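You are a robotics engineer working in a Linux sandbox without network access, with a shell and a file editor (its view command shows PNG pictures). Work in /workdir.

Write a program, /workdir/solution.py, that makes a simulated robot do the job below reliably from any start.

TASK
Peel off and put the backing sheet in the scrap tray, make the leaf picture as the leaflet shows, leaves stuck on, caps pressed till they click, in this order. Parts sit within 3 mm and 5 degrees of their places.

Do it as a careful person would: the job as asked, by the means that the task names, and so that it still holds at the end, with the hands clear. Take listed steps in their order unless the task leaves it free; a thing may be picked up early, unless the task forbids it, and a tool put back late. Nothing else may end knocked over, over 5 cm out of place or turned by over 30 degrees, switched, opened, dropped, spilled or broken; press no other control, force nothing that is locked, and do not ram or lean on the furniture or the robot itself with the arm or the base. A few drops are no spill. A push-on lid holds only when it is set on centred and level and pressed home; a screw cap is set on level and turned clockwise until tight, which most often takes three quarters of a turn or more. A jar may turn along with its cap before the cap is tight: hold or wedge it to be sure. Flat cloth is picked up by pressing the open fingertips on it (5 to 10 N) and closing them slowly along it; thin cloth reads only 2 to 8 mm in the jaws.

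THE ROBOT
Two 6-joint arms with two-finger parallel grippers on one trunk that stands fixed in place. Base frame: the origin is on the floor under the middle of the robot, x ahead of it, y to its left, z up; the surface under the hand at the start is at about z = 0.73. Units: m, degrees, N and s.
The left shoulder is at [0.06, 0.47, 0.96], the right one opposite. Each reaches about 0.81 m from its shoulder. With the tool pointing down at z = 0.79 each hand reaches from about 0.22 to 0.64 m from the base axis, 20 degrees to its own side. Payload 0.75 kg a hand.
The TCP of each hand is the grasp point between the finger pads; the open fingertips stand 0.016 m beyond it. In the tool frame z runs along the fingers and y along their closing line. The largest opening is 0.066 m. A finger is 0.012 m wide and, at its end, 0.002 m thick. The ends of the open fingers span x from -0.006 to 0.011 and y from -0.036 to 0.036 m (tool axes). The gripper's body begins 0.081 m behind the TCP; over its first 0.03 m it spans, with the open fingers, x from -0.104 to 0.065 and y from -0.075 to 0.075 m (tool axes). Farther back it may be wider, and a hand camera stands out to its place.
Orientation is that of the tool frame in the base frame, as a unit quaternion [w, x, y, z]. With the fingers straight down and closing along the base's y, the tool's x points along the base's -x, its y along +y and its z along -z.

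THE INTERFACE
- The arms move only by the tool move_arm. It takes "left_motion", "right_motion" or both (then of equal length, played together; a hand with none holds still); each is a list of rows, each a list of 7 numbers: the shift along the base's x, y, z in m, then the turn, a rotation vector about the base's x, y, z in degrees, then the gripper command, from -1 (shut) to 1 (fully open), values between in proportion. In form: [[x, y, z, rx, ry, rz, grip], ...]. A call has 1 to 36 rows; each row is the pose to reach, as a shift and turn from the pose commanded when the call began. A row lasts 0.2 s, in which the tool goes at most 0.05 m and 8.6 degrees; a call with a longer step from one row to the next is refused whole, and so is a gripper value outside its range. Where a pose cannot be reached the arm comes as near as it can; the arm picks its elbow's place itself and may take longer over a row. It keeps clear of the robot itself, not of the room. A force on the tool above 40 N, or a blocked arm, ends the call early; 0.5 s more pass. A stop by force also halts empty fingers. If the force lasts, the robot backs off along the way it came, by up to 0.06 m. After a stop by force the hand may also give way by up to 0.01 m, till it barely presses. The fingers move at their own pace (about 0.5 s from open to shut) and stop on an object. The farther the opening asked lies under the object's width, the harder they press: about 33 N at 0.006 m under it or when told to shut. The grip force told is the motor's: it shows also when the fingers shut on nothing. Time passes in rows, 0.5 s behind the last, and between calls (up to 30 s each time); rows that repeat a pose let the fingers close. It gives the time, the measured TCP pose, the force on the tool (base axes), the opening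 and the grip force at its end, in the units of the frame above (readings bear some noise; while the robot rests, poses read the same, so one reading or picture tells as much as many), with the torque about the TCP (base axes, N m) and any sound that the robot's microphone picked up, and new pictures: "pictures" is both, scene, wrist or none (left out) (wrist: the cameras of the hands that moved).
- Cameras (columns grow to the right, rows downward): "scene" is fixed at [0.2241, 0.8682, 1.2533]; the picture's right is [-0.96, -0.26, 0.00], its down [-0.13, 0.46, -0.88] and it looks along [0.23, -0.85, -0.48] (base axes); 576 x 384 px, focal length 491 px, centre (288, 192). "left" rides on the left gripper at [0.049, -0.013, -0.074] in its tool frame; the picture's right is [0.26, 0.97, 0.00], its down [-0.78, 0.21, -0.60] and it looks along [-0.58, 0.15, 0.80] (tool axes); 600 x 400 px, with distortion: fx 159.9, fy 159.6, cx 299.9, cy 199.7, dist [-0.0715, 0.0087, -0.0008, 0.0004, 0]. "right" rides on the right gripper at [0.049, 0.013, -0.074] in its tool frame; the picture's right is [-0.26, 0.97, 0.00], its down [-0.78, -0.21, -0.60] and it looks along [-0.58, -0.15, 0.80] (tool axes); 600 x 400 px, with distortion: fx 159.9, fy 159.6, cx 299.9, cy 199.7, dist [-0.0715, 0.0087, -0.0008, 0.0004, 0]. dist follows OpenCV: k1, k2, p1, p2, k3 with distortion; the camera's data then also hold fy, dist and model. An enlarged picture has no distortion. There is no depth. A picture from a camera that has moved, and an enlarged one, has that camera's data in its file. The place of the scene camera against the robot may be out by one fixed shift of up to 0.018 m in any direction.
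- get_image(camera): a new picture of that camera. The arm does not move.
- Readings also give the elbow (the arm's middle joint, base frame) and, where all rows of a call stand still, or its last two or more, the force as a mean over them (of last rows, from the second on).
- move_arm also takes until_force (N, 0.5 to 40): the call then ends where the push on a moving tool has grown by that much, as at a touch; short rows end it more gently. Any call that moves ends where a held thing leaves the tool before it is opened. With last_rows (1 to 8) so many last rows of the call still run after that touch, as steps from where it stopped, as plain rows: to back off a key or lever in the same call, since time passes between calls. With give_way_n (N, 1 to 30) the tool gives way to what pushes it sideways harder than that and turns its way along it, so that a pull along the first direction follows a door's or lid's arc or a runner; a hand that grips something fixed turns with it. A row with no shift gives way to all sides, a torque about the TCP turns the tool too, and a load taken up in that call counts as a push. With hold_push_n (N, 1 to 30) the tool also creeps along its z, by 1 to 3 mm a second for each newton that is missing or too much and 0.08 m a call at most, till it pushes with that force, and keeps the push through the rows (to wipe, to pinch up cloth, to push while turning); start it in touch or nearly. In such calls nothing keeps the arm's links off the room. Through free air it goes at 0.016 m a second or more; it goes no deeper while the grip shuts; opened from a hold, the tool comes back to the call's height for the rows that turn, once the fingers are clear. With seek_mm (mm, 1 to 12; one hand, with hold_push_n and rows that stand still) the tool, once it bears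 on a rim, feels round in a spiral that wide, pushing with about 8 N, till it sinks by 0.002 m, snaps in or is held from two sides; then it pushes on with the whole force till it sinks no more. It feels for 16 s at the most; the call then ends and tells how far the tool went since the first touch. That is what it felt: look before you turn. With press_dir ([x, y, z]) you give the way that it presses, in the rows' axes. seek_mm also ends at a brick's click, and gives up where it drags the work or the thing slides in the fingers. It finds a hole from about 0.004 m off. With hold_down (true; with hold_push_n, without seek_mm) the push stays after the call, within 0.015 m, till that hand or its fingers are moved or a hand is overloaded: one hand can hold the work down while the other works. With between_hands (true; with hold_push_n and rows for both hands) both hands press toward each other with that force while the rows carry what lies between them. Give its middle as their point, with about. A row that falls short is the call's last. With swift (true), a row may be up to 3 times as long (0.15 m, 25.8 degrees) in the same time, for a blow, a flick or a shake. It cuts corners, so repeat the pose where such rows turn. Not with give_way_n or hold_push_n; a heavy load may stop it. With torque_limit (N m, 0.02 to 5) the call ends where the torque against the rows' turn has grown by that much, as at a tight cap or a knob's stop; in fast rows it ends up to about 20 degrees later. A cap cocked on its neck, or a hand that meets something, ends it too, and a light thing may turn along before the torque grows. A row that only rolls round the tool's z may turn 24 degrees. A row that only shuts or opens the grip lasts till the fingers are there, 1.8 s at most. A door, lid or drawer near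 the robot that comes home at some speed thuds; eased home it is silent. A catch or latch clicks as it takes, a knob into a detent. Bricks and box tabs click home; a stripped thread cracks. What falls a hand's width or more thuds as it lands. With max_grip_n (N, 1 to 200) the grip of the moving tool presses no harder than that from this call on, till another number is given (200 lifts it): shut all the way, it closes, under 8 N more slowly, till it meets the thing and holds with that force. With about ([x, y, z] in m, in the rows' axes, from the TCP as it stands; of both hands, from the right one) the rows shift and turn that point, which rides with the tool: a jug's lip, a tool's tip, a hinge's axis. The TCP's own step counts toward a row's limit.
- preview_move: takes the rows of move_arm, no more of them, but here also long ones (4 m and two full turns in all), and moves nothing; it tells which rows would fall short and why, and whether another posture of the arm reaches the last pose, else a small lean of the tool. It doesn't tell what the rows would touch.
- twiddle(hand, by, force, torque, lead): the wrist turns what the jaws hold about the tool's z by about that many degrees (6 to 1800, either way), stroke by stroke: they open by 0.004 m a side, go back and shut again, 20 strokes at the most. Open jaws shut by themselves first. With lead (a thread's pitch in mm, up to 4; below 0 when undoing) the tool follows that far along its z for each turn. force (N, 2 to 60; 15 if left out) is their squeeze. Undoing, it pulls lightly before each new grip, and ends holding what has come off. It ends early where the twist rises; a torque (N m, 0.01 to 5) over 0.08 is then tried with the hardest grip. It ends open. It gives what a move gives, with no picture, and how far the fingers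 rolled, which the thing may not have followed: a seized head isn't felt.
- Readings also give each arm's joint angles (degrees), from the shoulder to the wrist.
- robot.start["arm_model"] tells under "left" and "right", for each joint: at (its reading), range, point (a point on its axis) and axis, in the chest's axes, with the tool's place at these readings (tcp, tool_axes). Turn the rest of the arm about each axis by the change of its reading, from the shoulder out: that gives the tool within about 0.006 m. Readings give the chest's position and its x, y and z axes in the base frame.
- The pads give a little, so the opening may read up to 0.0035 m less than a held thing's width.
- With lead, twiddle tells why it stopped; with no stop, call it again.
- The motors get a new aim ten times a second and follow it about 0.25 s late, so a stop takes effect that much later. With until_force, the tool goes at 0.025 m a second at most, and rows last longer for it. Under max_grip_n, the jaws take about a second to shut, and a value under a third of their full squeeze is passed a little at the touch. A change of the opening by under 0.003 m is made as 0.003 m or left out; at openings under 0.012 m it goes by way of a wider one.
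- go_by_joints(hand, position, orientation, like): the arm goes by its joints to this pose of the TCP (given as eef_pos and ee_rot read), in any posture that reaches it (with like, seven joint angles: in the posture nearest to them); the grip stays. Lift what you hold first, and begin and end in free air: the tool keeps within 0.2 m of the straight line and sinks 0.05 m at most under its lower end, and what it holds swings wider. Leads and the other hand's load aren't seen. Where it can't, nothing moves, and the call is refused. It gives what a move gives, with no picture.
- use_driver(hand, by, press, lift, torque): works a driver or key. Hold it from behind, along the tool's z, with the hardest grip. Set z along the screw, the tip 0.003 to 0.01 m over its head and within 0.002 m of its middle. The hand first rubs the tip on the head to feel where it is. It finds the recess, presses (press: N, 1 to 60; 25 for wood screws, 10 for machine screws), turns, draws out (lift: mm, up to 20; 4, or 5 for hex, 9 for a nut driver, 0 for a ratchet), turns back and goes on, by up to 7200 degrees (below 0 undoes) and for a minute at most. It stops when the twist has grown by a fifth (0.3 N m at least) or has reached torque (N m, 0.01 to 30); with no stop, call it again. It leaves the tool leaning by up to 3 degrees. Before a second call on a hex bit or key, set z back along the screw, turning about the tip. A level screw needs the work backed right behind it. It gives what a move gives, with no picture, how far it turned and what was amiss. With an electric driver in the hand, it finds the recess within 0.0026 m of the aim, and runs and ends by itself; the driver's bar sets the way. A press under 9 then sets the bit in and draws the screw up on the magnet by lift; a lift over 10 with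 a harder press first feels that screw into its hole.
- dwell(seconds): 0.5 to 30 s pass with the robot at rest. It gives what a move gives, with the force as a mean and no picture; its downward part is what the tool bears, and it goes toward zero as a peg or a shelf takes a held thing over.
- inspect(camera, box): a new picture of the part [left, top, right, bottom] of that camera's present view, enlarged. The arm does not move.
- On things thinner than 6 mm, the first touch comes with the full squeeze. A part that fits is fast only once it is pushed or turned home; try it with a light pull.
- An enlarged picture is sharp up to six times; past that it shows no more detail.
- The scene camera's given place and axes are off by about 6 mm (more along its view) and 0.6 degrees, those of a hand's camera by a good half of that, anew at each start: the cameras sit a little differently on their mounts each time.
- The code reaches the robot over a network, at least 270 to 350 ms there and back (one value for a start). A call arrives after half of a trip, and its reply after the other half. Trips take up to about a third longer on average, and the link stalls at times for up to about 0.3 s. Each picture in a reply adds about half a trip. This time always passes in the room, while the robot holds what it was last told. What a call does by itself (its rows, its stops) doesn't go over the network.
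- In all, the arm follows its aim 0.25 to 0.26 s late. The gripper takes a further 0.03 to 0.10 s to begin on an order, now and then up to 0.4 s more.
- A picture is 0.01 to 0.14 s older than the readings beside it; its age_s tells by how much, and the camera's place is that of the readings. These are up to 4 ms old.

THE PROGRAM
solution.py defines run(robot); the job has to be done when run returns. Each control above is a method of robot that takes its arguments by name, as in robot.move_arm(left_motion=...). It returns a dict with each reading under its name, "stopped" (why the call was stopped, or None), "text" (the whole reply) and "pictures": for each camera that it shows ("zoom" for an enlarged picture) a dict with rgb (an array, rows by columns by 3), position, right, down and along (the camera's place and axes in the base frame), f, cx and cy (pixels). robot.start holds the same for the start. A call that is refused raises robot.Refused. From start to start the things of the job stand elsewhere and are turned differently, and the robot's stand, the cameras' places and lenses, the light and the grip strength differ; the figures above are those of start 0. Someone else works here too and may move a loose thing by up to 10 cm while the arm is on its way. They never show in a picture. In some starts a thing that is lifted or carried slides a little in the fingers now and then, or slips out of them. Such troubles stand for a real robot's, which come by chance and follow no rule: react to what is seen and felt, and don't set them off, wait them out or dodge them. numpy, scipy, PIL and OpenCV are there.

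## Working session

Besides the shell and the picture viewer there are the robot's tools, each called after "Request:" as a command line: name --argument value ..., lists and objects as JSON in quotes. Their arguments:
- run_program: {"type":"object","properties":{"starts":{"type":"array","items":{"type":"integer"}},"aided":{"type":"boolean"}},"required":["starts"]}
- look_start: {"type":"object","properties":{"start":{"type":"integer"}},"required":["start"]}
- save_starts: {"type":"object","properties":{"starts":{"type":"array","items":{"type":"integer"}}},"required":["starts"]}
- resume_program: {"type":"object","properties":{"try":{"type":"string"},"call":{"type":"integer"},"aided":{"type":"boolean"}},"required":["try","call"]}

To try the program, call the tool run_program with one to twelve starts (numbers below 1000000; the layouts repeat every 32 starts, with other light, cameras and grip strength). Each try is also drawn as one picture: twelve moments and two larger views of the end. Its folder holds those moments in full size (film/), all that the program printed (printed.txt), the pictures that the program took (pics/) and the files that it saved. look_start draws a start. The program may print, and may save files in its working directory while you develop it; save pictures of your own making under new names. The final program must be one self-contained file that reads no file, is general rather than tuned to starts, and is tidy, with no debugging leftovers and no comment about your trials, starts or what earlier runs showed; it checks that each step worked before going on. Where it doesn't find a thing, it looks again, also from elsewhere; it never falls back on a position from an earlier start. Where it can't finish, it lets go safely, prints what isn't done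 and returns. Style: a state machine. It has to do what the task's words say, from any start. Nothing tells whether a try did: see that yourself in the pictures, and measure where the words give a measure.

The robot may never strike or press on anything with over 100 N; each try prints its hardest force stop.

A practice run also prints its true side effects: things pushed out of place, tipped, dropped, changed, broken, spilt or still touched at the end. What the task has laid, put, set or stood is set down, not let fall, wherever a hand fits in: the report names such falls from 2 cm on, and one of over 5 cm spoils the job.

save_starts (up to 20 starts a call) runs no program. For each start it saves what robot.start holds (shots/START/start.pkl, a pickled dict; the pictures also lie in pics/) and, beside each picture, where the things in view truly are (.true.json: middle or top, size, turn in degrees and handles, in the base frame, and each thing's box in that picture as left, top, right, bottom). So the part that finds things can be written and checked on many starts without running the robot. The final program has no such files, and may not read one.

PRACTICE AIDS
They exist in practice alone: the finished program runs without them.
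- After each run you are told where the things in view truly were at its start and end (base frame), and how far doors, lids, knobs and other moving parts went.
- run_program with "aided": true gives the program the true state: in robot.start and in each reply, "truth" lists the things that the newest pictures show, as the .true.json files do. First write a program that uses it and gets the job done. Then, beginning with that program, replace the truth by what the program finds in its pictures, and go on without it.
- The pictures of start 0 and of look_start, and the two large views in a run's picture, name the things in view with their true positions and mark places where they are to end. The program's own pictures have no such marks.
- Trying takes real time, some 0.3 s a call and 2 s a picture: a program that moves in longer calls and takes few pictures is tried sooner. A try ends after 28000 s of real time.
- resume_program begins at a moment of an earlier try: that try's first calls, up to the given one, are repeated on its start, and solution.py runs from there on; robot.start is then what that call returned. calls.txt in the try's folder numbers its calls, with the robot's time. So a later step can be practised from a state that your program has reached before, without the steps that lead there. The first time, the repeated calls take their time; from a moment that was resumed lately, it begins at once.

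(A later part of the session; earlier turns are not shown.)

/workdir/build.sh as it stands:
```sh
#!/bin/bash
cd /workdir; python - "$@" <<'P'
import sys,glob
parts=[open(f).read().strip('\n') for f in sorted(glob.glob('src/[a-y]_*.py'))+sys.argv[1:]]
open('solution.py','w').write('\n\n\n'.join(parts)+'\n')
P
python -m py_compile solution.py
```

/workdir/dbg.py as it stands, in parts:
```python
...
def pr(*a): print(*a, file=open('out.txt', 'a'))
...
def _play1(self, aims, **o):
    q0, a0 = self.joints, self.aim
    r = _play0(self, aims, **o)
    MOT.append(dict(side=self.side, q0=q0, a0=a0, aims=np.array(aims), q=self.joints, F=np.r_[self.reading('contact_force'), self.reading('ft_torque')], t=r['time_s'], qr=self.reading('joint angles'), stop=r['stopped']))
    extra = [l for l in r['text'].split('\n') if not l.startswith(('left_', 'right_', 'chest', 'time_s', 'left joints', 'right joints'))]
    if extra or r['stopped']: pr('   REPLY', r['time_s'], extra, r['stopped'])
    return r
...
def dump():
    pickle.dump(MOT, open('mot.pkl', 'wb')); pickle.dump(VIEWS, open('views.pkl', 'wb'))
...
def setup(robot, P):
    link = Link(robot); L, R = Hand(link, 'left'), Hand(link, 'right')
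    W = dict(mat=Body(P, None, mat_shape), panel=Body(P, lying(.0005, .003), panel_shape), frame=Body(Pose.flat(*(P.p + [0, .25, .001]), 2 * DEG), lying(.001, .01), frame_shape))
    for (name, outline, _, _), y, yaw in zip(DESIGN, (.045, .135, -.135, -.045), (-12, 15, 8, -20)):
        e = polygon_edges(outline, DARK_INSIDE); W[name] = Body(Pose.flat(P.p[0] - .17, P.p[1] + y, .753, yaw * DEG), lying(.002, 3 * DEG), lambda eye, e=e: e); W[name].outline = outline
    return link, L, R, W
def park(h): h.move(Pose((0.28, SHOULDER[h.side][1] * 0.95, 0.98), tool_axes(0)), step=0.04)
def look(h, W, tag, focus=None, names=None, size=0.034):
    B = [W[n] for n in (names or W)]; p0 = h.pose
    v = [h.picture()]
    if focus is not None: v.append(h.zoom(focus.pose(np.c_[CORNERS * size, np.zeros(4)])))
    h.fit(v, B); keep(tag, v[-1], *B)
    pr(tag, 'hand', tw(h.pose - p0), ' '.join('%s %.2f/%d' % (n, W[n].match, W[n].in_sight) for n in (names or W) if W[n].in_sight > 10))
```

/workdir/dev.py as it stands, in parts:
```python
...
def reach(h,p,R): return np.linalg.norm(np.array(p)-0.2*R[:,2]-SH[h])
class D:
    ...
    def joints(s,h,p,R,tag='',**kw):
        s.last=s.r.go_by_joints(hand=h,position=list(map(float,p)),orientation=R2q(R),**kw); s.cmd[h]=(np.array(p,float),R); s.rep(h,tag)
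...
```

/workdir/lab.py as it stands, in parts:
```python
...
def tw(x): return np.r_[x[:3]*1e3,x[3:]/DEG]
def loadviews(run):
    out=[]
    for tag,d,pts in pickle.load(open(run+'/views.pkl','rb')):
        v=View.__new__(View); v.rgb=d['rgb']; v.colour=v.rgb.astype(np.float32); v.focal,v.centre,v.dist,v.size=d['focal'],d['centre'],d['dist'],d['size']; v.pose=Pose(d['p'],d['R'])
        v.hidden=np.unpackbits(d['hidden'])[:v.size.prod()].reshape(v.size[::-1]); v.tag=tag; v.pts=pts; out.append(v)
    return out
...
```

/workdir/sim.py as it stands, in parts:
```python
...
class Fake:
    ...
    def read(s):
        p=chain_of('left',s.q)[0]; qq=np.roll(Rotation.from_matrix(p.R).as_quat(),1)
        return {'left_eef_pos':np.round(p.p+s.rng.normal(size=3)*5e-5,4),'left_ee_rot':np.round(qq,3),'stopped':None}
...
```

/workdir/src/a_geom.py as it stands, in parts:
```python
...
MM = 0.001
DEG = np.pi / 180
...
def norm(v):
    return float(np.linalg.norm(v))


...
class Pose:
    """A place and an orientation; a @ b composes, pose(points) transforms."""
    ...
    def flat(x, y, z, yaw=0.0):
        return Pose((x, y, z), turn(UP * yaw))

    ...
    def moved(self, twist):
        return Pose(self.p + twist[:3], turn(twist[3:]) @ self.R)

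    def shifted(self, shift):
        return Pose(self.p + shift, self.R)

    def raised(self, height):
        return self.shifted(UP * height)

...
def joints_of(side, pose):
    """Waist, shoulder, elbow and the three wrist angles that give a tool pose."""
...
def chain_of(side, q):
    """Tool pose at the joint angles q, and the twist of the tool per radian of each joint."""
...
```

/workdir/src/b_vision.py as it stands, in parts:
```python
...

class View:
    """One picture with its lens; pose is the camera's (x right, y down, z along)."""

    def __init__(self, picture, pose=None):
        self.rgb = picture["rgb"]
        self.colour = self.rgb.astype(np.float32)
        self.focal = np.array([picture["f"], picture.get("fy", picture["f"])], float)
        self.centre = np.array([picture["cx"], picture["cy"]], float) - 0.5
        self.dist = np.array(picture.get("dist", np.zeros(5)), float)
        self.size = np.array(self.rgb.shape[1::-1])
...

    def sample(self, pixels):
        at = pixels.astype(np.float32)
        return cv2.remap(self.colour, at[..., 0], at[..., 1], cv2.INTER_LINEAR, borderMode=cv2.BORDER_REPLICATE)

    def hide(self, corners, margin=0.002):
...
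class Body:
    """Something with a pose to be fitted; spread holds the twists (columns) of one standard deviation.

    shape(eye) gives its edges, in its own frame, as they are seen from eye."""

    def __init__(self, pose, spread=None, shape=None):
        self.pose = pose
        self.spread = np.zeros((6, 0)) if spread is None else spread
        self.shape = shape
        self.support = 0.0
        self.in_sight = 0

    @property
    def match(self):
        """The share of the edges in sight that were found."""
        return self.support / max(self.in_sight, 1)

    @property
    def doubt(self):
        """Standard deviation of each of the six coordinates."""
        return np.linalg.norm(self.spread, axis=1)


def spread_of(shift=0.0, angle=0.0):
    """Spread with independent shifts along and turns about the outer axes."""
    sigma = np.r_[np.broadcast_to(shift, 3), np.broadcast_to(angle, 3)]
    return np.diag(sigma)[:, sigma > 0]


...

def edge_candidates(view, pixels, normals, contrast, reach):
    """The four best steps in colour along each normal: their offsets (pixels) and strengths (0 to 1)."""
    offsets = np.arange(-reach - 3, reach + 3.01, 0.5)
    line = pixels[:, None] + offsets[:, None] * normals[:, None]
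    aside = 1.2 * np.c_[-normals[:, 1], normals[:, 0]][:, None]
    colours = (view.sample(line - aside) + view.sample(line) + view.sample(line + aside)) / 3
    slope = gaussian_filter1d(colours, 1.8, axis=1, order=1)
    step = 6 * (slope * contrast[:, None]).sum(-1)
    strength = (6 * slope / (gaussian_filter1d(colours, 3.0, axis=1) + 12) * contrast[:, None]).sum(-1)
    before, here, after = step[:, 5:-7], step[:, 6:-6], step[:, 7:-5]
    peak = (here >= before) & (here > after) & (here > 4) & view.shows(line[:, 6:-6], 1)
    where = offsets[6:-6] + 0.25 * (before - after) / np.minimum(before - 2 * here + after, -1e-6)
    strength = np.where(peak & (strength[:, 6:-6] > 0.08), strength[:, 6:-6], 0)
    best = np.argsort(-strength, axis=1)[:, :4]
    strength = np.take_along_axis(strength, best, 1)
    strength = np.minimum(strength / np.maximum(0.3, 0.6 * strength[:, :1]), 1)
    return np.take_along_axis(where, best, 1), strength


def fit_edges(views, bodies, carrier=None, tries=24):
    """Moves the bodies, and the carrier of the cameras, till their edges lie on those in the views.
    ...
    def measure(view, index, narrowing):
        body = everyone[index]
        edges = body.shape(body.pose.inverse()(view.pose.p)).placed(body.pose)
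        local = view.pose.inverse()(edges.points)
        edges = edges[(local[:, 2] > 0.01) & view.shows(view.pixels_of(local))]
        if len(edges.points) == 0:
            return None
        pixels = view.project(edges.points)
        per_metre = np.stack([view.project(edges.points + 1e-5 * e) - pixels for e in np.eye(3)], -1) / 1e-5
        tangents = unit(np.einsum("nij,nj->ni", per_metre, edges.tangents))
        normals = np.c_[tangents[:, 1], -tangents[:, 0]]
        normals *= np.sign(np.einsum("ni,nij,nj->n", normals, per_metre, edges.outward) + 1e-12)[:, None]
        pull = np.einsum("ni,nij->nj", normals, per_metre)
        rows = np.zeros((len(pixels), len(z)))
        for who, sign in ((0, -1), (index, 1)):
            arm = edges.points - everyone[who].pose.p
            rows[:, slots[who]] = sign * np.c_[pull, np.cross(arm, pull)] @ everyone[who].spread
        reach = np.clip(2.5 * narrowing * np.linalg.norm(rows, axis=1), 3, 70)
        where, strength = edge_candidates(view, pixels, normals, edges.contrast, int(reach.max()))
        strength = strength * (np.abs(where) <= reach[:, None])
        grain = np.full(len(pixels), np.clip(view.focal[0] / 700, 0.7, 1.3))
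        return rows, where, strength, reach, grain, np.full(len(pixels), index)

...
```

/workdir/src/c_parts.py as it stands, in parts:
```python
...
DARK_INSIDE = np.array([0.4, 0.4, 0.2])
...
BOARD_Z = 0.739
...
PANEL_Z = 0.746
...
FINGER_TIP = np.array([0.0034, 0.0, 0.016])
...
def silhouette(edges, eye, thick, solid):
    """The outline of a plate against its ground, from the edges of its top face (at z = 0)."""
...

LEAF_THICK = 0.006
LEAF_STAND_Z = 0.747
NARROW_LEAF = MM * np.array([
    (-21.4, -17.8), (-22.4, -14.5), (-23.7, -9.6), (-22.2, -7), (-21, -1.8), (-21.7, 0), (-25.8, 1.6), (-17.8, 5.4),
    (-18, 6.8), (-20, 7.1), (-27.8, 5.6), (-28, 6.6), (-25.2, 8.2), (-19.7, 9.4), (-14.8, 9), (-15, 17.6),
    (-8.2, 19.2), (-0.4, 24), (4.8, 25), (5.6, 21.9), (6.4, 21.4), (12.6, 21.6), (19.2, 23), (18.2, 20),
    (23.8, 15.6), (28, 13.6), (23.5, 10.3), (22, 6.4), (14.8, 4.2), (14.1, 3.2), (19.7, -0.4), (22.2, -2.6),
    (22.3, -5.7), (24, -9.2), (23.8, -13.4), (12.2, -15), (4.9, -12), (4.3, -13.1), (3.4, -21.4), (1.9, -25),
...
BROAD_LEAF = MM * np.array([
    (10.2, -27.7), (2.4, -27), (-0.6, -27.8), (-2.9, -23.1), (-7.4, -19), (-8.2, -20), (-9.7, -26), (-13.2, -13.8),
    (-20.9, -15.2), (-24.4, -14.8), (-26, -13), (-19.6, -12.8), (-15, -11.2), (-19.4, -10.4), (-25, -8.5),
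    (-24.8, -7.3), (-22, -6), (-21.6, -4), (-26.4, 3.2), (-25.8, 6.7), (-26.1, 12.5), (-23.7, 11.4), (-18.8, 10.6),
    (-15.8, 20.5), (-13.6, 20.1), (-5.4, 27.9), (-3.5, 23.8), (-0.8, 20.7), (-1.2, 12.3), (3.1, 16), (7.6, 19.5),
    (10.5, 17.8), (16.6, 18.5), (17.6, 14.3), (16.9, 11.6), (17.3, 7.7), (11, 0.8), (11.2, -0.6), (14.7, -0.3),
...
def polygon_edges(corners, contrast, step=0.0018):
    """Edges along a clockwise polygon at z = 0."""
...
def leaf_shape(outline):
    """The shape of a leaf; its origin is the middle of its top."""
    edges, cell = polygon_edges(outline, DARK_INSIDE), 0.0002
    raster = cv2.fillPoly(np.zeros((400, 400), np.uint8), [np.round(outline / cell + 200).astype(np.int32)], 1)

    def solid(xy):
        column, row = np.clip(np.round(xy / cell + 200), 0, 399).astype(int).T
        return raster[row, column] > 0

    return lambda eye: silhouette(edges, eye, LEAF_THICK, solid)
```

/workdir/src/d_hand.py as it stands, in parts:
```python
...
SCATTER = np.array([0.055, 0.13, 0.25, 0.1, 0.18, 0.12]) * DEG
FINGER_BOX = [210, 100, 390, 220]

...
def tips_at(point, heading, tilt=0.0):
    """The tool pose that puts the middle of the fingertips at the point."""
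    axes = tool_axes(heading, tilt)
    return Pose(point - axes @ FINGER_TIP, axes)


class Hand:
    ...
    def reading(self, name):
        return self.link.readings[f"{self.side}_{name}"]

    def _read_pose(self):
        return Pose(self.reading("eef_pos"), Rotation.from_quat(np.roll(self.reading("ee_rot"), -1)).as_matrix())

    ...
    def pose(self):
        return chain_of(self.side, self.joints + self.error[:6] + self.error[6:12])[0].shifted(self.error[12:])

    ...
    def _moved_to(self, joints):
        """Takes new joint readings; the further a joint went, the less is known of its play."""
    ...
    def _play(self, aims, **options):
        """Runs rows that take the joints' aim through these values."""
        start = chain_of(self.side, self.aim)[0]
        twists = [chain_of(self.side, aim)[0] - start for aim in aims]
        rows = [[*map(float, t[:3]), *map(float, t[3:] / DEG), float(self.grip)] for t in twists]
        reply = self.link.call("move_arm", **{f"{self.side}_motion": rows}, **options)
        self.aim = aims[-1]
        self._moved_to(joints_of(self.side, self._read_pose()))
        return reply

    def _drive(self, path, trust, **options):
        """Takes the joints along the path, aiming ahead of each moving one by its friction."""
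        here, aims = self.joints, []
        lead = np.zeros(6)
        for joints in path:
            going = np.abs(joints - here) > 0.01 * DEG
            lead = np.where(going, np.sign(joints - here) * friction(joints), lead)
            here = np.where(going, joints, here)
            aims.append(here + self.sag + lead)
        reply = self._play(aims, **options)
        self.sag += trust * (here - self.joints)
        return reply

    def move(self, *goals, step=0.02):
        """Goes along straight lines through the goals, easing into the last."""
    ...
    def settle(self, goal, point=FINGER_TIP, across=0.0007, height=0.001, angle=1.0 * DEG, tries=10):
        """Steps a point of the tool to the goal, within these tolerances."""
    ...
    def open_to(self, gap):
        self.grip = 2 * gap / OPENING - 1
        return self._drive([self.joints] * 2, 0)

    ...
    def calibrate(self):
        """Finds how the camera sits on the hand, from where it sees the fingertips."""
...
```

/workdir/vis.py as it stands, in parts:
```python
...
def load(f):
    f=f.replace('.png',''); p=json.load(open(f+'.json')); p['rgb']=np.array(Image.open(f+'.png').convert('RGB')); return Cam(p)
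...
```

View /tmp/m.png

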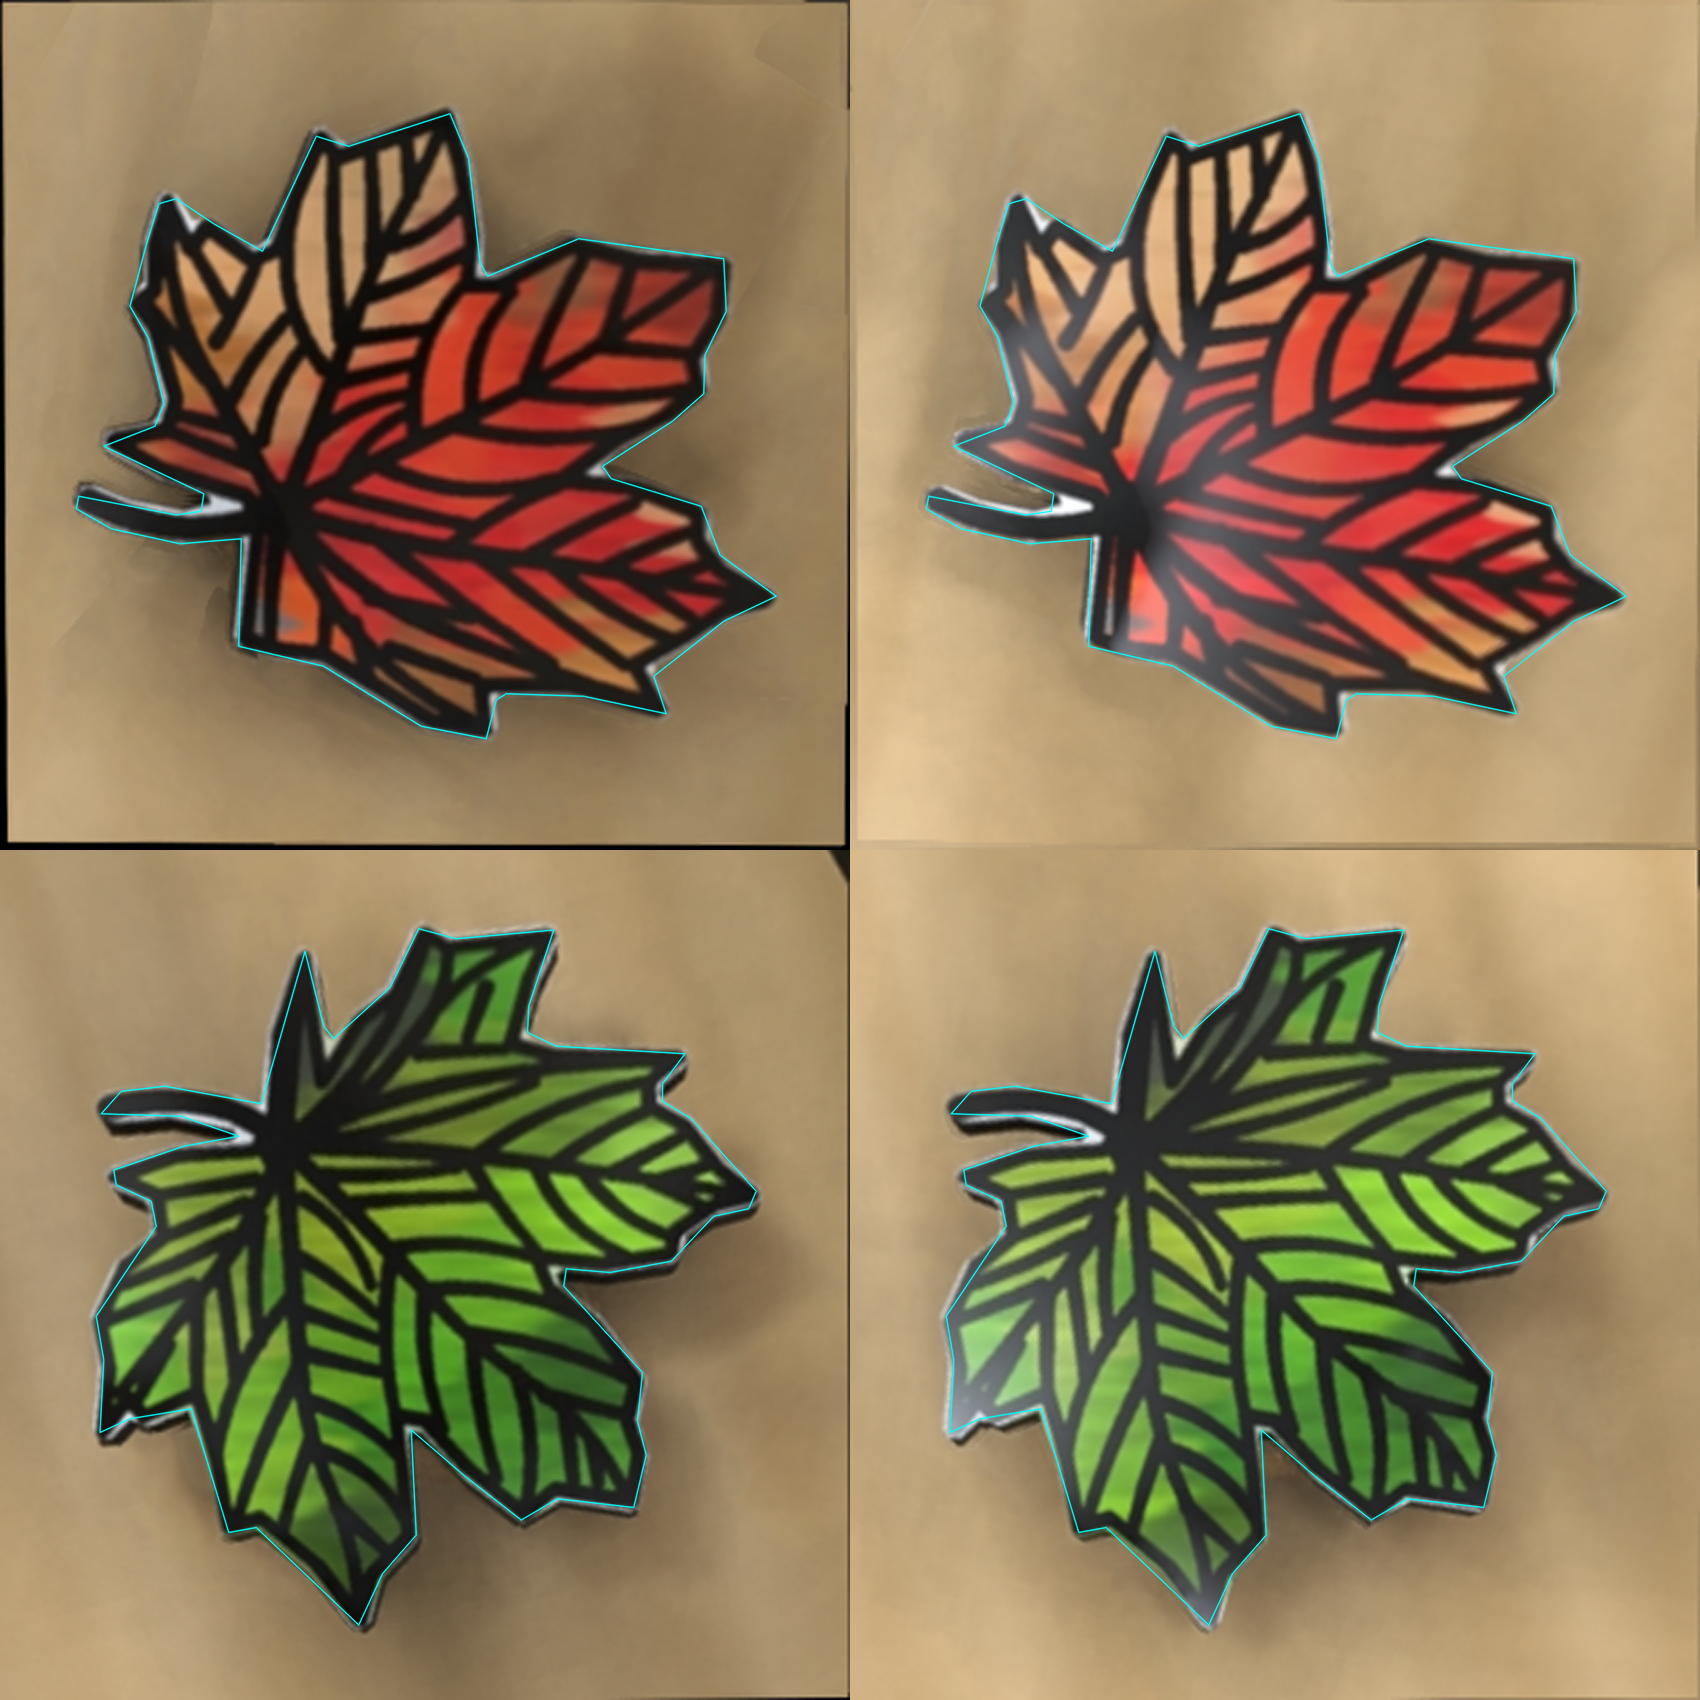

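```bash
cd /workdir; python - <<'E'
import re
s=open('src/b_vision.py').read()
s=s.replace('''    def sample(self, pixels):
        at = pixels.astype(np.float32)
        return cv2.remap(self.colour, at[..., 0], at[..., 1], cv2.INTER_LINEAR, borderMode=cv2.BORDER_REPLICATE)
''','''    def sample(self, pixels, speck=0):
        """Colours at the pixels, with light specks up to this many pixels wide taken out."""
        at = pixels.astype(np.float32)
        return cv2.remap(without_specks(self.colour, speck), at[..., 0], at[..., 1], cv2.INTER_LINEAR,
                         borderMode=cv2.BORDER_REPLICATE)
''')
s=s.replace('''class View:
''','''def without_specks(image, width):
    size = int(width / 2) * 2 + 1
    return cv2.morphologyEx(image, cv2.MORPH_OPEN, cv2.getStructuringElement(cv2.MORPH_ELLIPSE, (size, size)))


class View:
''')
s=s.replace('''    shape(eye) gives its edges, in its own frame, as they are seen from eye."""

    def __init__(self, pose, spread=None, shape=None):
''','''    shape(eye) gives its edges, in its own frame, as they are seen from eye. Light markings on it are up to
    speck wide."""

    speck = 0.0

    def __init__(self, pose, spread=None, shape=None):
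''')
s=s.replace('def edge_candidates(view, pixels, normals, contrast, reach):','def edge_candidates(view, pixels, normals, contrast, reach, speck):')
s=s.replace('''    colours = (view.sample(line - aside) + view.sample(line) + view.sample(line + aside)) / 3
''','''    colours = sum(np.split(view.sample(np.vstack([line - aside, line, line + aside]), speck), 3)) / 3
''')
s=s.replace('''        where, strength = edge_candidates(view, pixels, normals, edges.contrast, int(reach.max()))
''','''        scale = np.linalg.norm(pull, axis=1)
        where, strength = edge_candidates(view, pixels, normals, edges.contrast, int(reach.max()),
                                          body.speck * np.median(scale))
''')
s=s.replace('''        grain = np.full(len(pixels), np.clip(view.focal[0] / 700, 0.7, 1.3))
''','''        grain = np.maximum(np.clip(view.focal[0] / 700, 0.7, 1.3), scale * (0.0002 + body.speck / 10))
''')
open('src/b_vision.py','w').write(s)
s=open('src/c_parts.py').read()
s=s.replace("silhouette(edges, eye, LEAF_THICK, solid)","silhouette(edges, eye, LEAF_WALL, solid)").replace("LEAF_THICK = 0.006\n","LEAF_THICK = 0.006\nLEAF_WALL = 0.003\n")
open('src/c_parts.py','w').write(s)
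E
cat > t10.py <<'E'
from lab import *
import lab
V=loadviews('runs/018_start1'); rng=np.random.default_rng(0)
for speck in (0,.0025,.004):
  for th in (0,.003,.006):
    lab.LEAF_WALL=th; res=[]
    for i in list(range(2,16)):
        out,y=(NARROW_LEAF,.067) if i<14 else (BROAD_LEAF,.157); v=V[i]; e=polygon_edges(out,DARK_INSIDE)
        P=[p for p in v.pts if len(p)==len(e.points)]; P=min(P,key=lambda p:norm(p.mean(0)-[.34,y,.753]))
        Rm=Rotation.align_vectors(P-P.mean(0),e.points-e.points.mean(0))[0].as_matrix(); pose=Pose(P.mean(0)-Rm@e.points.mean(0),Rm)
        for k in range(3):
            b=Body(pose.moved(np.r_[rng.normal(size=2)*.0025,0,0,0,rng.normal()*5*DEG]),spread_of((.003,.003,.001),(1*DEG,1*DEG,6*DEG)),leaf_shape(out)); b.speck=speck
            fit_edges([v],[b]); d=tw(b.pose-pose); res.append((np.hypot(*d[:2]),abs(d[5]),b.match,d[2]))
    res=np.array(res); ok=res[:,0]<1.5; print(speck,th,'ok',ok.mean().round(2),res[ok].mean(0),'min match ok',res[ok,2].min().round(2),'bad',res[~ok,2])
E
python t10.py
```

```text
0 0 ok 0.93 [ 0.24  0.25  0.45 -0.18] min match ok 0.24 bad [0.21 0.18 0.21]
0 0.003 ok 0.93 [ 0.29  0.28  0.45 -0.13] min match ok 0.33 bad [0.17 0.1  0.13]
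0 0.006 ok 0.86 [ 0.68  0.36  0.39 -0.68] min match ok 0.2 bad [0.16 0.16 0.1  0.3  0.33 0.13]
0.0025 0 ok 0.98 [0.36 0.19 0.62 0.15] min match ok 0.51 bad [0.16]
0.0025 0.003 ok 0.98 [0.17 0.11 0.69 0.04] min match ok 0.62 bad [0.17]
0.0025 0.006 ok 0.95 [ 0.61  0.3   0.62 -0.64] min match ok 0.51 bad [0.19 0.15]
0.004 0 ok 1.0 [0.28 0.21 0.67 0.12] min match ok 0.54 bad []
0.004 0.003 ok 1.0 [0.21 0.15 0.73 0.13] min match ok 0.67 bad []
0.004 0.006 ok 0.98 [ 0.62  0.31  0.68 -0.51] min match ok 0.44 bad [0.26]
```

```bash
cd /workdir; cat > t11.py <<'E'
from lab import *
for run in ('016_start0','017_start0','018_start1'):
    try: M=pickle.load(open(f'runs/{run}/mot.pkl','rb'))
    except Exception as e: print(run,e); continue
    for side in ('left','right'):
        m=[x for x in M if x['side']==side]
        if len(m)<20: continue
        T=np.array([chain_of(side,x['q'])[1].T@x['F'] for x in m]); D=np.array([x['aims'][-1]-x['q'] for x in m]); Q=np.array([x['q'] for x in m])
        out=[]
        for j in range(6):
            A=np.c_[D[:,j],np.ones(len(m)),np.sin(Q[:,1]+.2),np.sin(Q[:,1]+Q[:,2])]; c=np.linalg.lstsq(A,T[:,j],rcond=None)[0]; out.append((c[0],np.std(T[:,j]-A@c),np.std(T[:,j]),np.std(D[:,j])/DEG))
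        print(run,side,len(m)); print(np.array(out).T)
E
python t11.py
```

```text
016_start0 left 536
[[ -45.18  -50.8  -137.29   -7.88   54.91    0.42]
 [   0.33    1.2     2.08    0.1     1.76    0.06]
 [   0.35    1.53    2.49    0.11    1.8     0.06]
 [   0.15    0.9     0.56    0.26    0.38    0.3 ]]
017_start0 left 210
[[ -4.49 -95.27 -44.23  -7.97 -20.91  -0.  ]
 [  0.33   0.86   1.53   0.1    1.12   0.05]
 [  0.34   1.82   1.59   0.1    1.13   0.05]
 [  0.11   0.9    0.32   0.24   0.29   0.29]]
018_start1 left 81
[[-10.36 -89.71 -60.79  -0.7   -5.12   0.44]
 [  0.25   1.01   1.62   0.1    1.08   0.05]
 [  0.26   1.63   1.75   0.11   1.13   0.05]
 [  0.35   0.77   0.57   0.97   0.71   0.96]]
```

```bash
cd /workdir; cat > exp.py <<'E'
def run(robot):
    P = Pose.flat(.51, .022, PANEL_Z); link, L, R, W = setup(robot, P); park(R); h = L
    h.move(tips_at(P.p + [-.1, .08, .12], 0), step=.04); look(h, W, 'first', names=['mat','panel','frame']); h.calibrate(); look(h, W, 'again', names=['mat','panel','frame'])
    h.open_to(0)
    for spot, head, tilt in (((.37, .25), -35, 0), ((.37, .25), -70, 30), ((.54, .152), -35, 30)):
        g = tips_at(np.r_[spot, BOARD_Z + .004], head * DEG, tilt * DEG)
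        h.move(g.raised(.06)); h.move(g.raised(.01)); h.settle(g, across=.002, angle=2 * DEG); pr('spot', spot, h.pose(FINGER_TIP) * 1e3)
        q0 = h.joints.copy(); base = chain_of(h.side, q0 + h.sag)[0]
        for d in ((0,0,0),(0,0,-8),(0,0,-16),(0,0,-24),(0,0,-32),(0,8,-32),(0,-8,-32),(8,0,-32),(-8,0,-32),(0,0,-32),(0,0,-16),(0,0,-8),(0,0,0)):
            a = joints_of(h.side, base.shifted(np.array(d) * MM)); r = h._play([a] * 4)
            pr(d, 'pose', tw(h.pose - g), 'F', h.reading('contact_force'), h.reading('ft_torque'), 'dq', (a - h.sag - h.joints) / DEG, 'tau', chain_of(h.side, h.joints)[1].T @ np.r_[h.reading('contact_force'), h.reading('ft_torque')])
        h.move(g.raised(.06))
    dump()
E
./build.sh dbg.py exp.py
```

```text
(no output)
```

Request:
run_program --starts '[1]'

```text
start 1: the program ran to its end; ended at 104 s after 64 calls; force stops 3, the hardest at 46 N; side effects: none; picture: runs/019_start1/film.png
truly, at the start (base frame, m): backing sheet middle [0.51, 0.022, 0.761], turned -90.0 degrees; scrap tray top [0.51, -0.223, 0.743], turned -90.0 degrees; inked leaf middle [0.34, 0.067, 0.75], turned -102.0 degrees; inked leaf middle [0.34, 0.157, 0.75], turned -75.0 degrees; inked leaf middle [0.34, -0.113, 0.75], turned -82.0 degrees; inked leaf middle [0.34, -0.023, 0.75], turned -110.0 degrees; window frame middle [0.51, 0.272, 0.743], turned -88.0 degrees; corner cap middle [0.296, 0.395, 0.736], turned 39.0 degrees; corner cap middle [0.282, 0.346, 0.745], turned 40.0 degrees; corner cap middle [0.282, -0.037, 0.745], turned -29.0 degrees; corner cap middle [0.386, -0.296, 0.745], turned 148.0 degrees; picture work board middle [0.45, 0.022, 0.738], turned -90.0 degrees; foil panel middle [0.51, 0.022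, 0.751], turned -90.0 degrees; scrap tray middle [0.51, -0.223, 0.749], turned -90.0 degrees
truly, at the end (base frame, m): backing sheet middle [0.51, 0.022, 0.761], turned -90.0 degrees; scrap tray top [0.51, -0.223, 0.743], turned -90.0 degrees; inked leaf middle [0.34, 0.067, 0.75], turned -102.0 degrees; inked leaf middle [0.34, 0.157, 0.75], turned -75.0 degrees; inked leaf middle [0.34, -0.113, 0.75], turned -82.0 degrees; inked leaf middle [0.34, -0.023, 0.75], turned -110.0 degrees; window frame middle [0.51, 0.272, 0.743], turned -88.0 degrees; corner cap middle [0.296, 0.395, 0.736], turned 39.0 degrees; corner cap middle [0.282, 0.346, 0.745], turned 40.0 degrees; corner cap middle [0.282, -0.037, 0.745], turned -29.0 degrees; corner cap middle [0.386, -0.296, 0.745], turned 148.0 degrees; foil panel middle [0.51, 0.022, 0.751], turned -90.0 degrees; picture work board middle [0.45, 0.022, 0.738], turned -90.0 degrees; leaf picture leaflet middle [0.759, -0.03, 0.863], turned -96.0 degrees; leaf pane middle [0.551, 0.497, 0.739], turned 144.0 degrees; scrap tray middle [0.51, -0.223, 0.749], turned -90.0 degrees
```

```bash
cd /workdir; cat $(ls -d runs/* | tail -1)/out.txt
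```

```text
first hand [ 3.29  5.51 -1.16  0.06  1.68 -1.57] mat 0.94/146 panel 0.97/168 frame 0.88/225
again hand [-1.29 -0.93  1.4  -0.09  0.06  0.06] mat 0.87/146 panel 0.92/169 frame 0.84/227
spot (0.37, 0.25) [369.44 250.19 743.32]
(0, 0, 0) pose [-1.48  0.36 -0.36 -0.27  0.08 -0.28] F [-0.5, 1.0, 0.7] [0.12, 0.18, 0.02] dq [ 0.05 -0.06 -0.1   0.06  0.05  0.  ] tau [ 0.22  0.15  0.52  0.04  0.41 -0.02]
(0, 0, -8) pose [-0.23 -0.67 -4.89 -0.46 -0.23 -0.27] F [-2.8, 2.1, 5.7] [0.07, 0.2, 0.05] dq [ 0.08  0.43 -0.03  0.09 -0.14 -0.02] tau [ 0.07 -1.27  0.67 -0.07  0.87 -0.05]
(0, 0, -16) pose [ 0.07 -0.55 -5.2  -0.48 -0.34 -0.27] F [-12.2, 8.9, 27.3] [0.21, 0.33, 0.02] dq [ 0.06  1.63 -0.15  0.09 -1.12 -0.06] tau [ 0.01 -7.01  1.91 -0.03  3.24 -0.02]
   REPLY 20.4 ['stops so far: 1, the hardest at 46 N', 'stopped in row 3 (left hand): the force on the tool passed its limit at 46 N (the readings are from after the stop); the commanded pose is now the measured one'] stopped in row 3 (left hand): the force on the tool passed its limit at 46 N (the readings are from after the stop); the commanded pose is now the measured one
(0, 0, -24) pose [-0.5  -1.84 -4.71 -0.62 -0.42 -0.28] F [2.5, -2.3, 0.5] [0.16, 0.21, 0.09] dq [ 0.23  2.98 -0.31  0.27 -2.16 -0.06] tau [-0.05 -0.62 -1.31 -0.11 -0.41 -0.09]
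   REPLY 22.0 ['stops so far: 1, the hardest at 46 N'] None
(0, 0, -32) pose [ 0.32 -2.32 -4.93 -0.79 -0.61 -0.28] F [-3.7, 3.1, 19.4] [0.33, 0.5, 0.12] dq [ 0.2   4.21 -0.45  0.39 -2.99 -0.21] tau [ 0.24 -5.9  -0.94 -0.07  1.41 -0.12]
   REPLY 23.7 ['stops so far: 1, the hardest at 46 N'] None
(0, 8, -32) pose [ 0.16 -2.17 -4.88 -1.2  -1.22 -0.66] F [-1.1, -4.4, 17.9] [0.36, 0.45, 0.01] dq [ 1.18  4.03  0.03  0.36 -2.59  0.39] tau [-1.61 -6.69 -3.58 -0.44  0.04 -0.  ]
   REPLY 25.4 ['stops so far: 1, the hardest at 46 N'] None
(0, -8, -32) pose [ 0.53 -2.47 -5.01 -0.39 -0.49 -0.29] F [-13.5, 13.0, 25.1] [0.11, 0.14, -0.04] dq [-0.61  4.55 -1.29 -0.03 -2.81 -0.67] tau [ 0.91 -5.7   3.61  0.31  3.74  0.04]
   REPLY 27.2 ['stops so far: 1, the hardest at 46 N'] None
(8, 0, -32) pose [ 0.83 -2.3  -5.08 -0.52 -0.1  -0.31] F [-19.3, 10.8, 28.2] [0.19, 0.23, 0.02] dq [ 0.82  4.59 -1.44  0.46 -2.98  0.38] tau [-1.04 -6.09  4.62 -0.33  4.52 -0.02]
   REPLY 28.8 ['stops so far: 1, the hardest at 46 N'] None
(-8, 0, -32) pose [ 0.25 -2.33 -4.71 -1.28 -1.68 -0.33] F [4.4, -1.1, 14.9] [0.22, 0.41, 0.02] dq [-0.4   4.03  0.11  0.16 -2.2  -0.67] tau [ 0.69 -6.15 -4.22  0.16 -0.54 -0.02]
   REPLY 30.5 ['stops so far: 1, the hardest at 46 N'] None
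(0, 0, -32) pose [ 0.42 -2.25 -4.88 -0.94 -1.3  -0.31] F [-10.1, 6.3, 20.4] [0.09, 0.0, 0.0] dq [ 0.34  4.46 -0.98 -0.04 -2.07  0.28] tau [-0.36 -5.39  1.4  -0.06  2.22  0.  ]
   REPLY 32.1 ['stops so far: 1, the hardest at 46 N'] None
(0, 0, -16) pose [-3.99  1.09 -4.14 -0.05  0.24 -0.47] F [2.0, -2.5, -7.8] [-0.12, -0.22, -0.02] dq [ 0.23  2.   -0.57  0.12 -1.79 -0.06] tau [-0.34  2.09 -0.17 -0.06 -0.84  0.02]
   REPLY 33.8 ['stops so far: 1, the hardest at 46 N'] None
(0, 0, -8) pose [-3.72  1.44  3.97  0.05  0.21 -0.6 ] F [1.4, -0.9, -8.6] [-0.14, -0.22, -0.08] dq [ 0.21  1.98 -0.47 -0.1  -1.91  0.  ] tau [-0.04  2.69  0.64  0.08 -0.56  0.08]
   REPLY 35.5 ['stops so far: 1, the hardest at 46 N'] None
(0, 0, 0) pose [-3.85  1.69 11.49  0.18  0.3  -0.61] F [0.8, -1.8, -7.8] [-0.1, -0.23, -0.04] dq [ 0.22  1.86 -0.35 -0.25 -2.06  0.14] tau [-0.41  2.4   0.53 -0.06 -0.57  0.04]
   REPLY 37.4 ['stops so far: 1, the hardest at 46 N'] None
   REPLY 40.9 ['stops so far: 1, the hardest at 46 N'] None
   REPLY 42.8 ['stops so far: 1, the hardest at 46 N'] None
   REPLY 43.8 ['stops so far: 1, the hardest at 46 N'] None
   REPLY 44.9 ['stops so far: 1, the hardest at 46 N'] None
   REPLY 46.2 ['stops so far: 1, the hardest at 46 N'] None
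   REPLY 47.2 ['stops so far: 1, the hardest at 46 N'] None
   REPLY 48.3 ['stops so far: 1, the hardest at 46 N'] None
   REPLY 49.4 ['stops so far: 1, the hardest at 46 N'] None
spot (0.37, 0.25) [369.52 249.52 742.72]
   REPLY 51.0 ['stops so far: 1, the hardest at 46 N'] None
(0, 0, 0) pose [-0.88 -0.35 -0.38  1.19  1.45 -0.26] F [-1.5, 1.0, -0.5] [-0.01, -0.01, 0.06] dq [ 0.02  0.03 -0.02 -0.71  0.01  0.79] tau [ 0.04  0.53  0.88  0.07  0.02 -0.05]
   REPLY 52.7 ['stops so far: 1, the hardest at 46 N'] None
(0, 0, -8) pose [ 1.21 -1.5  -1.87  0.57  0.8  -0.02] F [-7.3, 4.4, 14.6] [0.13, 0.06, -0.09] dq [-0.06  1.14 -0.36 -0.84  0.09  1.12] tau [-0.34 -3.52  1.21  0.26  0.98  0.07]
   REPLY 54.0 ['stops so far: 2, the hardest at 46 N', 'stopped in row 3 (left hand): the force on the tool passed its limit at 40 N (the readings are from after the stop); the commanded pose is now the measured one'] stopped in row 3 (left hand): the force on the tool passed its limit at 40 N (the readings are from after the stop); the commanded pose is now the measured one
(0, 0, -16) pose [ 2.51 -1.9  -2.02  0.19  0.62 -0.01] F [-0.3, 0.2, -0.4] [-0.25, 0.05, 0.03] dq [-0.25  2.56 -0.6  -3.67 -0.02  4.02] tau [ 0.03  0.16  0.17 -0.09  0.19 -0.09]
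   REPLY 55.6 ['stops so far: 2, the hardest at 46 N'] None
(0, 0, -24) pose [ 5.03 -2.9  -2.04 -0.3  -0.14  0.01] F [-8.1, 5.8, 17.7] [0.18, 0.06, -0.04] dq [-0.35  3.94 -0.94 -4.59  0.14  4.91] tau [-0.03 -4.43  1.21  0.24  0.95  0.04]
   REPLY 56.9 ['stops so far: 3, the hardest at 46 N', 'stopped in row 3 (left hand): the force on the tool passed its limit at 40 N (the readings are from after the stop); the commanded pose is now the measured one'] stopped in row 3 (left hand): the force on the tool passed its limit at 40 N (the readings are from after the stop); the commanded pose is now the measured one
(0, 0, -32) pose [ 6.5  -3.6  -1.86 -0.85 -0.53  0.09] F [0.1, 0.8, 1.4] [-0.2, 0.01, 0.02] dq [-0.51  5.41 -1.38 -6.06  0.12  6.48] tau [ 0.29 -0.55 -0.23 -0.11  0.11 -0.06]
   REPLY 58.5 ['stops so far: 3, the hardest at 46 N'] None
(0, 8, -32) pose [ 6.2  -1.01 -1.94 -0.8  -0.73 -0.61] F [5.0, -5.4, -4.0] [0.14, -0.08, 0.16] dq [ 0.35  5.27 -0.86 -6.32  0.27  6.91] tau [-0.42  0.08 -2.32 -0.42 -0.15 -0.08]
   REPLY 60.2 ['stops so far: 3, the hardest at 46 N'] None
(0, -8, -32) pose [  3.23 -10.03  -1.53  -0.47  -0.5   -0.25] F [-5.6, 2.4, 3.5] [-0.22, 0.11, -0.11] dq [-0.39  5.75 -2.02 -6.29  0.36  6.34] tau [-0.64 -0.06  2.07  0.29  0.73  0.01]
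   REPLY 62.0 ['stops so far: 3, the hardest at 46 N'] None
(8, 0, -32) pose [12.11 -2.68 -0.68 -0.28 -0.59 -0.22] F [-6.7, 2.4, 4.2] [0.18, -0.09, 0.17] dq [-0.21  5.75 -1.75 -6.15  0.2   6.43] tau [-0.54 -0.15  2.36  0.25  0.41 -0.07]
   REPLY 63.7 ['stops so far: 3, the hardest at 46 N'] None
(-8, 0, -32) pose [ 3.65 -2.97 -1.73 -0.73 -0.88  0.46] F [8.7, -1.8, -3.2] [-0.18, 0.06, -0.15] dq [-0.85  5.38 -0.76 -7.41  0.81  7.77] tau [ 1.2  -0.61 -3.31 -0.4  -0.56  0.07]
   REPLY 65.5 ['stops so far: 3, the hardest at 46 N'] None
(0, 0, -32) pose [ 4.31 -3.33 -1.32 -0.29 -0.69 -0.35] F [-5.3, 1.9, 5.3] [0.2, -0.14, 0.01] dq [-0.16  5.79 -1.7  -6.77  0.62  6.92] tau [-0.57 -0.86  1.48  0.29  0.38  0.09]
   REPLY 67.1 ['stops so far: 3, the hardest at 46 N'] None
(0, 0, -16) pose [ 2.48 -2.44  7.22  0.14  0.22 -0.43] F [2.1, -2.2, -6.5] [0.13, -0.07, 0.19] dq [-0.18  4.36 -0.86 -6.98 -0.2   7.18] tau [-0.02  1.84 -0.01 -0.11 -0.49 -0.11]
   REPLY 68.8 ['stops so far: 3, the hardest at 46 N'] None
(0, 0, -8) pose [ 2.86 -2.46 16.07 -0.06  0.13 -0.51] F [4.0, -2.6, -7.4] [0.15, -0.14, 0.21] dq [-0.31  4.4  -0.64 -6.47 -0.83  6.59] tau [ 0.29  1.79 -0.66 -0.18 -0.81 -0.09]
   REPLY 70.4 ['stops so far: 3, the hardest at 46 N'] None
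(0, 0, 0) pose [ 3.82 -2.35 24.18 -0.02  0.1  -0.26] F [5.3, -3.4, -8.4] [0.12, -0.13, 0.2] dq [-0.32  4.3  -0.3  -6.01 -1.14  6.42] tau [ 0.31  1.93 -1.04 -0.22 -0.92 -0.09]
   REPLY 72.1 ['stops so far: 3, the hardest at 46 N'] None
   REPLY 75.3 ['stops so far: 3, the hardest at 46 N'] None
   REPLY 77.0 ['stops so far: 3, the hardest at 46 N'] None
   REPLY 78.0 ['stops so far: 3, the hardest at 46 N'] None
   REPLY 79.1 ['stops so far: 3, the hardest at 46 N'] None
   REPLY 80.1 ['stops so far: 3, the hardest at 46 N'] None
spot (0.54, 0.152) [540.64 152.23 742.82]
   REPLY 81.8 ['stops so far: 3, the hardest at 46 N'] None
(0, 0, 0) pose [ 0.8   0.26  0.09 -0.38 -0.2  -0.4 ] F [-2.8, 1.4, 0.9] [0.04, 0.02, -0.02] dq [-0.    0.01  0.06 -0.01 -0.07  0.01] tau [-0.26  0.14  0.92  0.01  0.48  0.03]
   REPLY 83.4 ['stops so far: 3, the hardest at 46 N'] None
(0, 0, -8) pose [ 2.26 -0.59 -0.96 -0.65 -0.76 -0.43] F [-4.5, 3.1, 4.2] [0.15, 0.2, -0.05] dq [ 0.01  0.88 -0.31 -0.19  0.05  0.12] tau [-0.04 -1.07  0.95  0.05  0.73  0.05]
   REPLY 85.1 ['stops so far: 3, the hardest at 46 N'] None
(0, 0, -16) pose [ 4.52 -1.97 -2.01 -1.24 -1.46 -0.41] F [-8.8, 5.8, 12.1] [0.24, 0.31, -0.04] dq [-0.04  1.68 -0.68  0.34  0.52 -0.37] tau [-0.14 -4.46  0.42  0.04  0.84  0.04]
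   REPLY 86.7 ['stops so far: 3, the hardest at 46 N'] None
(0, 0, -24) pose [ 8.01 -4.28 -2.38 -1.73 -2.3  -0.34] F [-11.6, 7.7, 20.2] [0.31, 0.36, -0.08] dq [-0.    2.37 -0.69  0.05  0.82 -0.03] tau [-0.18 -8.45 -0.94  0.08  0.52  0.09]
   REPLY 88.4 ['stops so far: 3, the hardest at 46 N'] None
(0, 0, -32) pose [11.39 -6.31 -2.44 -2.23 -3.14 -0.27] F [-14.8, 10.0, 26.1] [0.3, 0.39, -0.1] dq [ 0.01  3.14 -0.8  -0.2   1.15  0.26] tau [ -0.14 -11.16  -1.49   0.07   0.43   0.09]
   REPLY 90.1 ['stops so far: 3, the hardest at 46 N'] None
(0, 8, -32) pose [12.14 -6.7  -2.32 -2.58 -3.38 -0.89] F [-2.6, 0.8, 21.5] [0.29, 0.37, -0.08] dq [ 0.61  2.54  0.48 -0.    0.82  0.18] tau [ -0.55 -11.58  -5.68  -0.01  -1.54   0.07]
   REPLY 91.8 ['stops so far: 3, the hardest at 46 N'] None
(0, -8, -32) pose [ 15.8  -10.07  -2.39  -2.13  -3.14   0.49] F [-13.9, 12.1, 23.6] [0.06, 0.14, 0.07] dq [-0.5   2.92 -0.41 -0.87  0.94  1.04] tau [  1.33 -10.09  -0.99   0.02   0.43  -0.07]
   REPLY 93.5 ['stops so far: 3, the hardest at 46 N'] None
(8, 0, -32) pose [ 18.1  -11.39  -2.24  -2.34  -3.14  -0.45] F [-15.7, 8.4, 23.3] [0.05, -0.1, -0.05] dq [ 0.54  2.84 -0.35 -0.81  1.06  1.21] tau [ -1.19 -10.3   -1.37   0.01   0.2    0.1 ]
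   REPLY 95.1 ['stops so far: 3, the hardest at 46 N'] None
(-8, 0, -32) pose [13.34 -8.99 -2.13 -2.94 -4.19 -0.01] F [13.2, -6.5, 10.9] [0.02, 0.15, 0.04] dq [-0.35  2.11  1.08  0.54  1.56 -0.58] tau [ 1.27 -9.19 -8.89 -0.05 -3.52 -0.07]
   REPLY 96.8 ['stops so far: 3, the hardest at 46 N'] None
(0, 0, -32) pose [13.57 -8.83 -2.28 -2.49 -3.59 -0.21] F [-8.4, 4.8, 19.1] [-0.05, -0.16, -0.01] dq [ 0.14  2.79 -0.27 -0.67  1.5   0.86] tau [-0.47 -9.44 -2.94 -0.   -0.8   0.04]
   REPLY 98.4 ['stops so far: 3, the hardest at 46 N'] None
(0, 0, -16) pose [10.96 -7.31 -2.   -1.79 -2.55 -0.35] F [8.5, -4.9, 2.9] [-0.24, -0.21, 0.06] dq [ 0.14  0.72  0.79 -0.39  1.23  0.46] tau [ 0.5  -3.97 -4.9  -0.09 -2.25 -0.09]
   REPLY 100.1 ['stops so far: 3, the hardest at 46 N'] None
(0, 0, -8) pose [ 7.55 -5.01 -1.92 -1.26 -1.45 -0.3 ] F [11.2, -6.8, -1.6] [-0.15, -0.24, 0.03] dq [ 0.09 -0.04  0.98 -0.03  0.6   0.19] tau [ 0.44 -1.98 -4.64 -0.01 -2.31 -0.02]
   REPLY 101.7 ['stops so far: 3, the hardest at 46 N'] None
(0, 0, 0) pose [ 3.87 -2.65 -1.76 -0.64 -0.62 -0.31] F [9.8, -6.4, -5.0] [-0.24, -0.21, 0.05] dq [ 0.11 -0.72  0.92 -0.34  0.3   0.49] tau [ 0.2   0.22 -3.07 -0.1  -1.76 -0.08]
   REPLY 103.8 ['stops so far: 3, the hardest at 46 N'] None
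```

```bash
cd /workdir; python - <<'E'
s=open('src/d_hand.py').read()
s=s.replace('''        self.aim = aims[-1]
        self._moved_to(joints_of(self.side, self._read_pose()))
        return reply
''','''        self._moved_to(joints_of(self.side, self._read_pose()))
        self.aim = self.joints.copy() if reply["stopped"] else aims[-1]
        return reply
''')
s=s.replace('''        self.sag += trust * (here - self.joints)
''','''        if not reply["stopped"]:
            self.sag += trust * (here - self.joints)
''')
s=s.replace('''FINGER_BOX''','''STIFFNESS = np.array([3.0, 4.5, 4.2, 2.0, 2.6, 2.0]) / DEG
FINGER_BOX''',1)
open('src/d_hand.py','w').write(s)
s=open('dbg.py').read()
s=s.replace("'left joints', 'right joints')","'left joints', 'right joints', 'stops so far')")
open('dbg.py','w').write(s)
E
cat > exp.py <<'E'
def run(robot):
    P = Pose.flat(.51, .022, PANEL_Z); link, L, R, W = setup(robot, P); park(R); h = L
    h.move(tips_at(P.p + [-.1, .08, .12], 0), step=.04); look(h, W, 'first', names=['mat','panel','frame']); h.calibrate(); look(h, W, 'again', names=['mat','panel','frame'])
    h.open_to(0); DAT = []
    for spot, head, tilt in (((.37, .25), -35, 0), ((.37, .25), -70, 30), ((.54, .152), -35, 30)):
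        g = tips_at(np.r_[spot, BOARD_Z + .001 + .0048 * np.sin(tilt * DEG)], head * DEG, tilt * DEG)
        h.move(g.raised(.06)); h.move(g.raised(.01)); h.settle(g, across=.002, angle=2 * DEG); pr('spot', spot, h.pose(FINGER_TIP) * 1e3)
        q0 = h.joints.copy(); g = h.pose
        for d in ((0,0,0),(0,0,-8),(0,0,-16),(0,0,-24),(0,0,-32),(0,0,-24),(0,8,-24),(0,-8,-24),(8,0,-24),(-8,0,-24),(0,0,-24),(0,0,-8),(0,0,0)):
            pose, J = chain_of(h.side, q0); F = np.array(d, float)
            a = q0 + h.sag + J.T @ np.r_[F, np.cross(pose.R @ FINGER_TIP, F)] / STIFFNESS; r = h._play([a] * 4)
            tau = chain_of(h.side, h.joints)[1].T @ np.r_[h.reading('contact_force'), h.reading('ft_torque')]; DAT.append(((h.aim - h.sag - h.joints) / DEG, tau))
            pr(d, 'pose', tw(h.pose - g), 'F', h.reading('contact_force'), 'dq', DAT[-1][0], 'tau', tau)
        h.move(g.raised(.06))
    D = np.array(DAT); pr([np.polyfit(D[:, 0, j], D[:, 1, j], 1) for j in range(6)])
    dump()
E
./build.sh dbg.py exp.py
```

```text
(no output)
```

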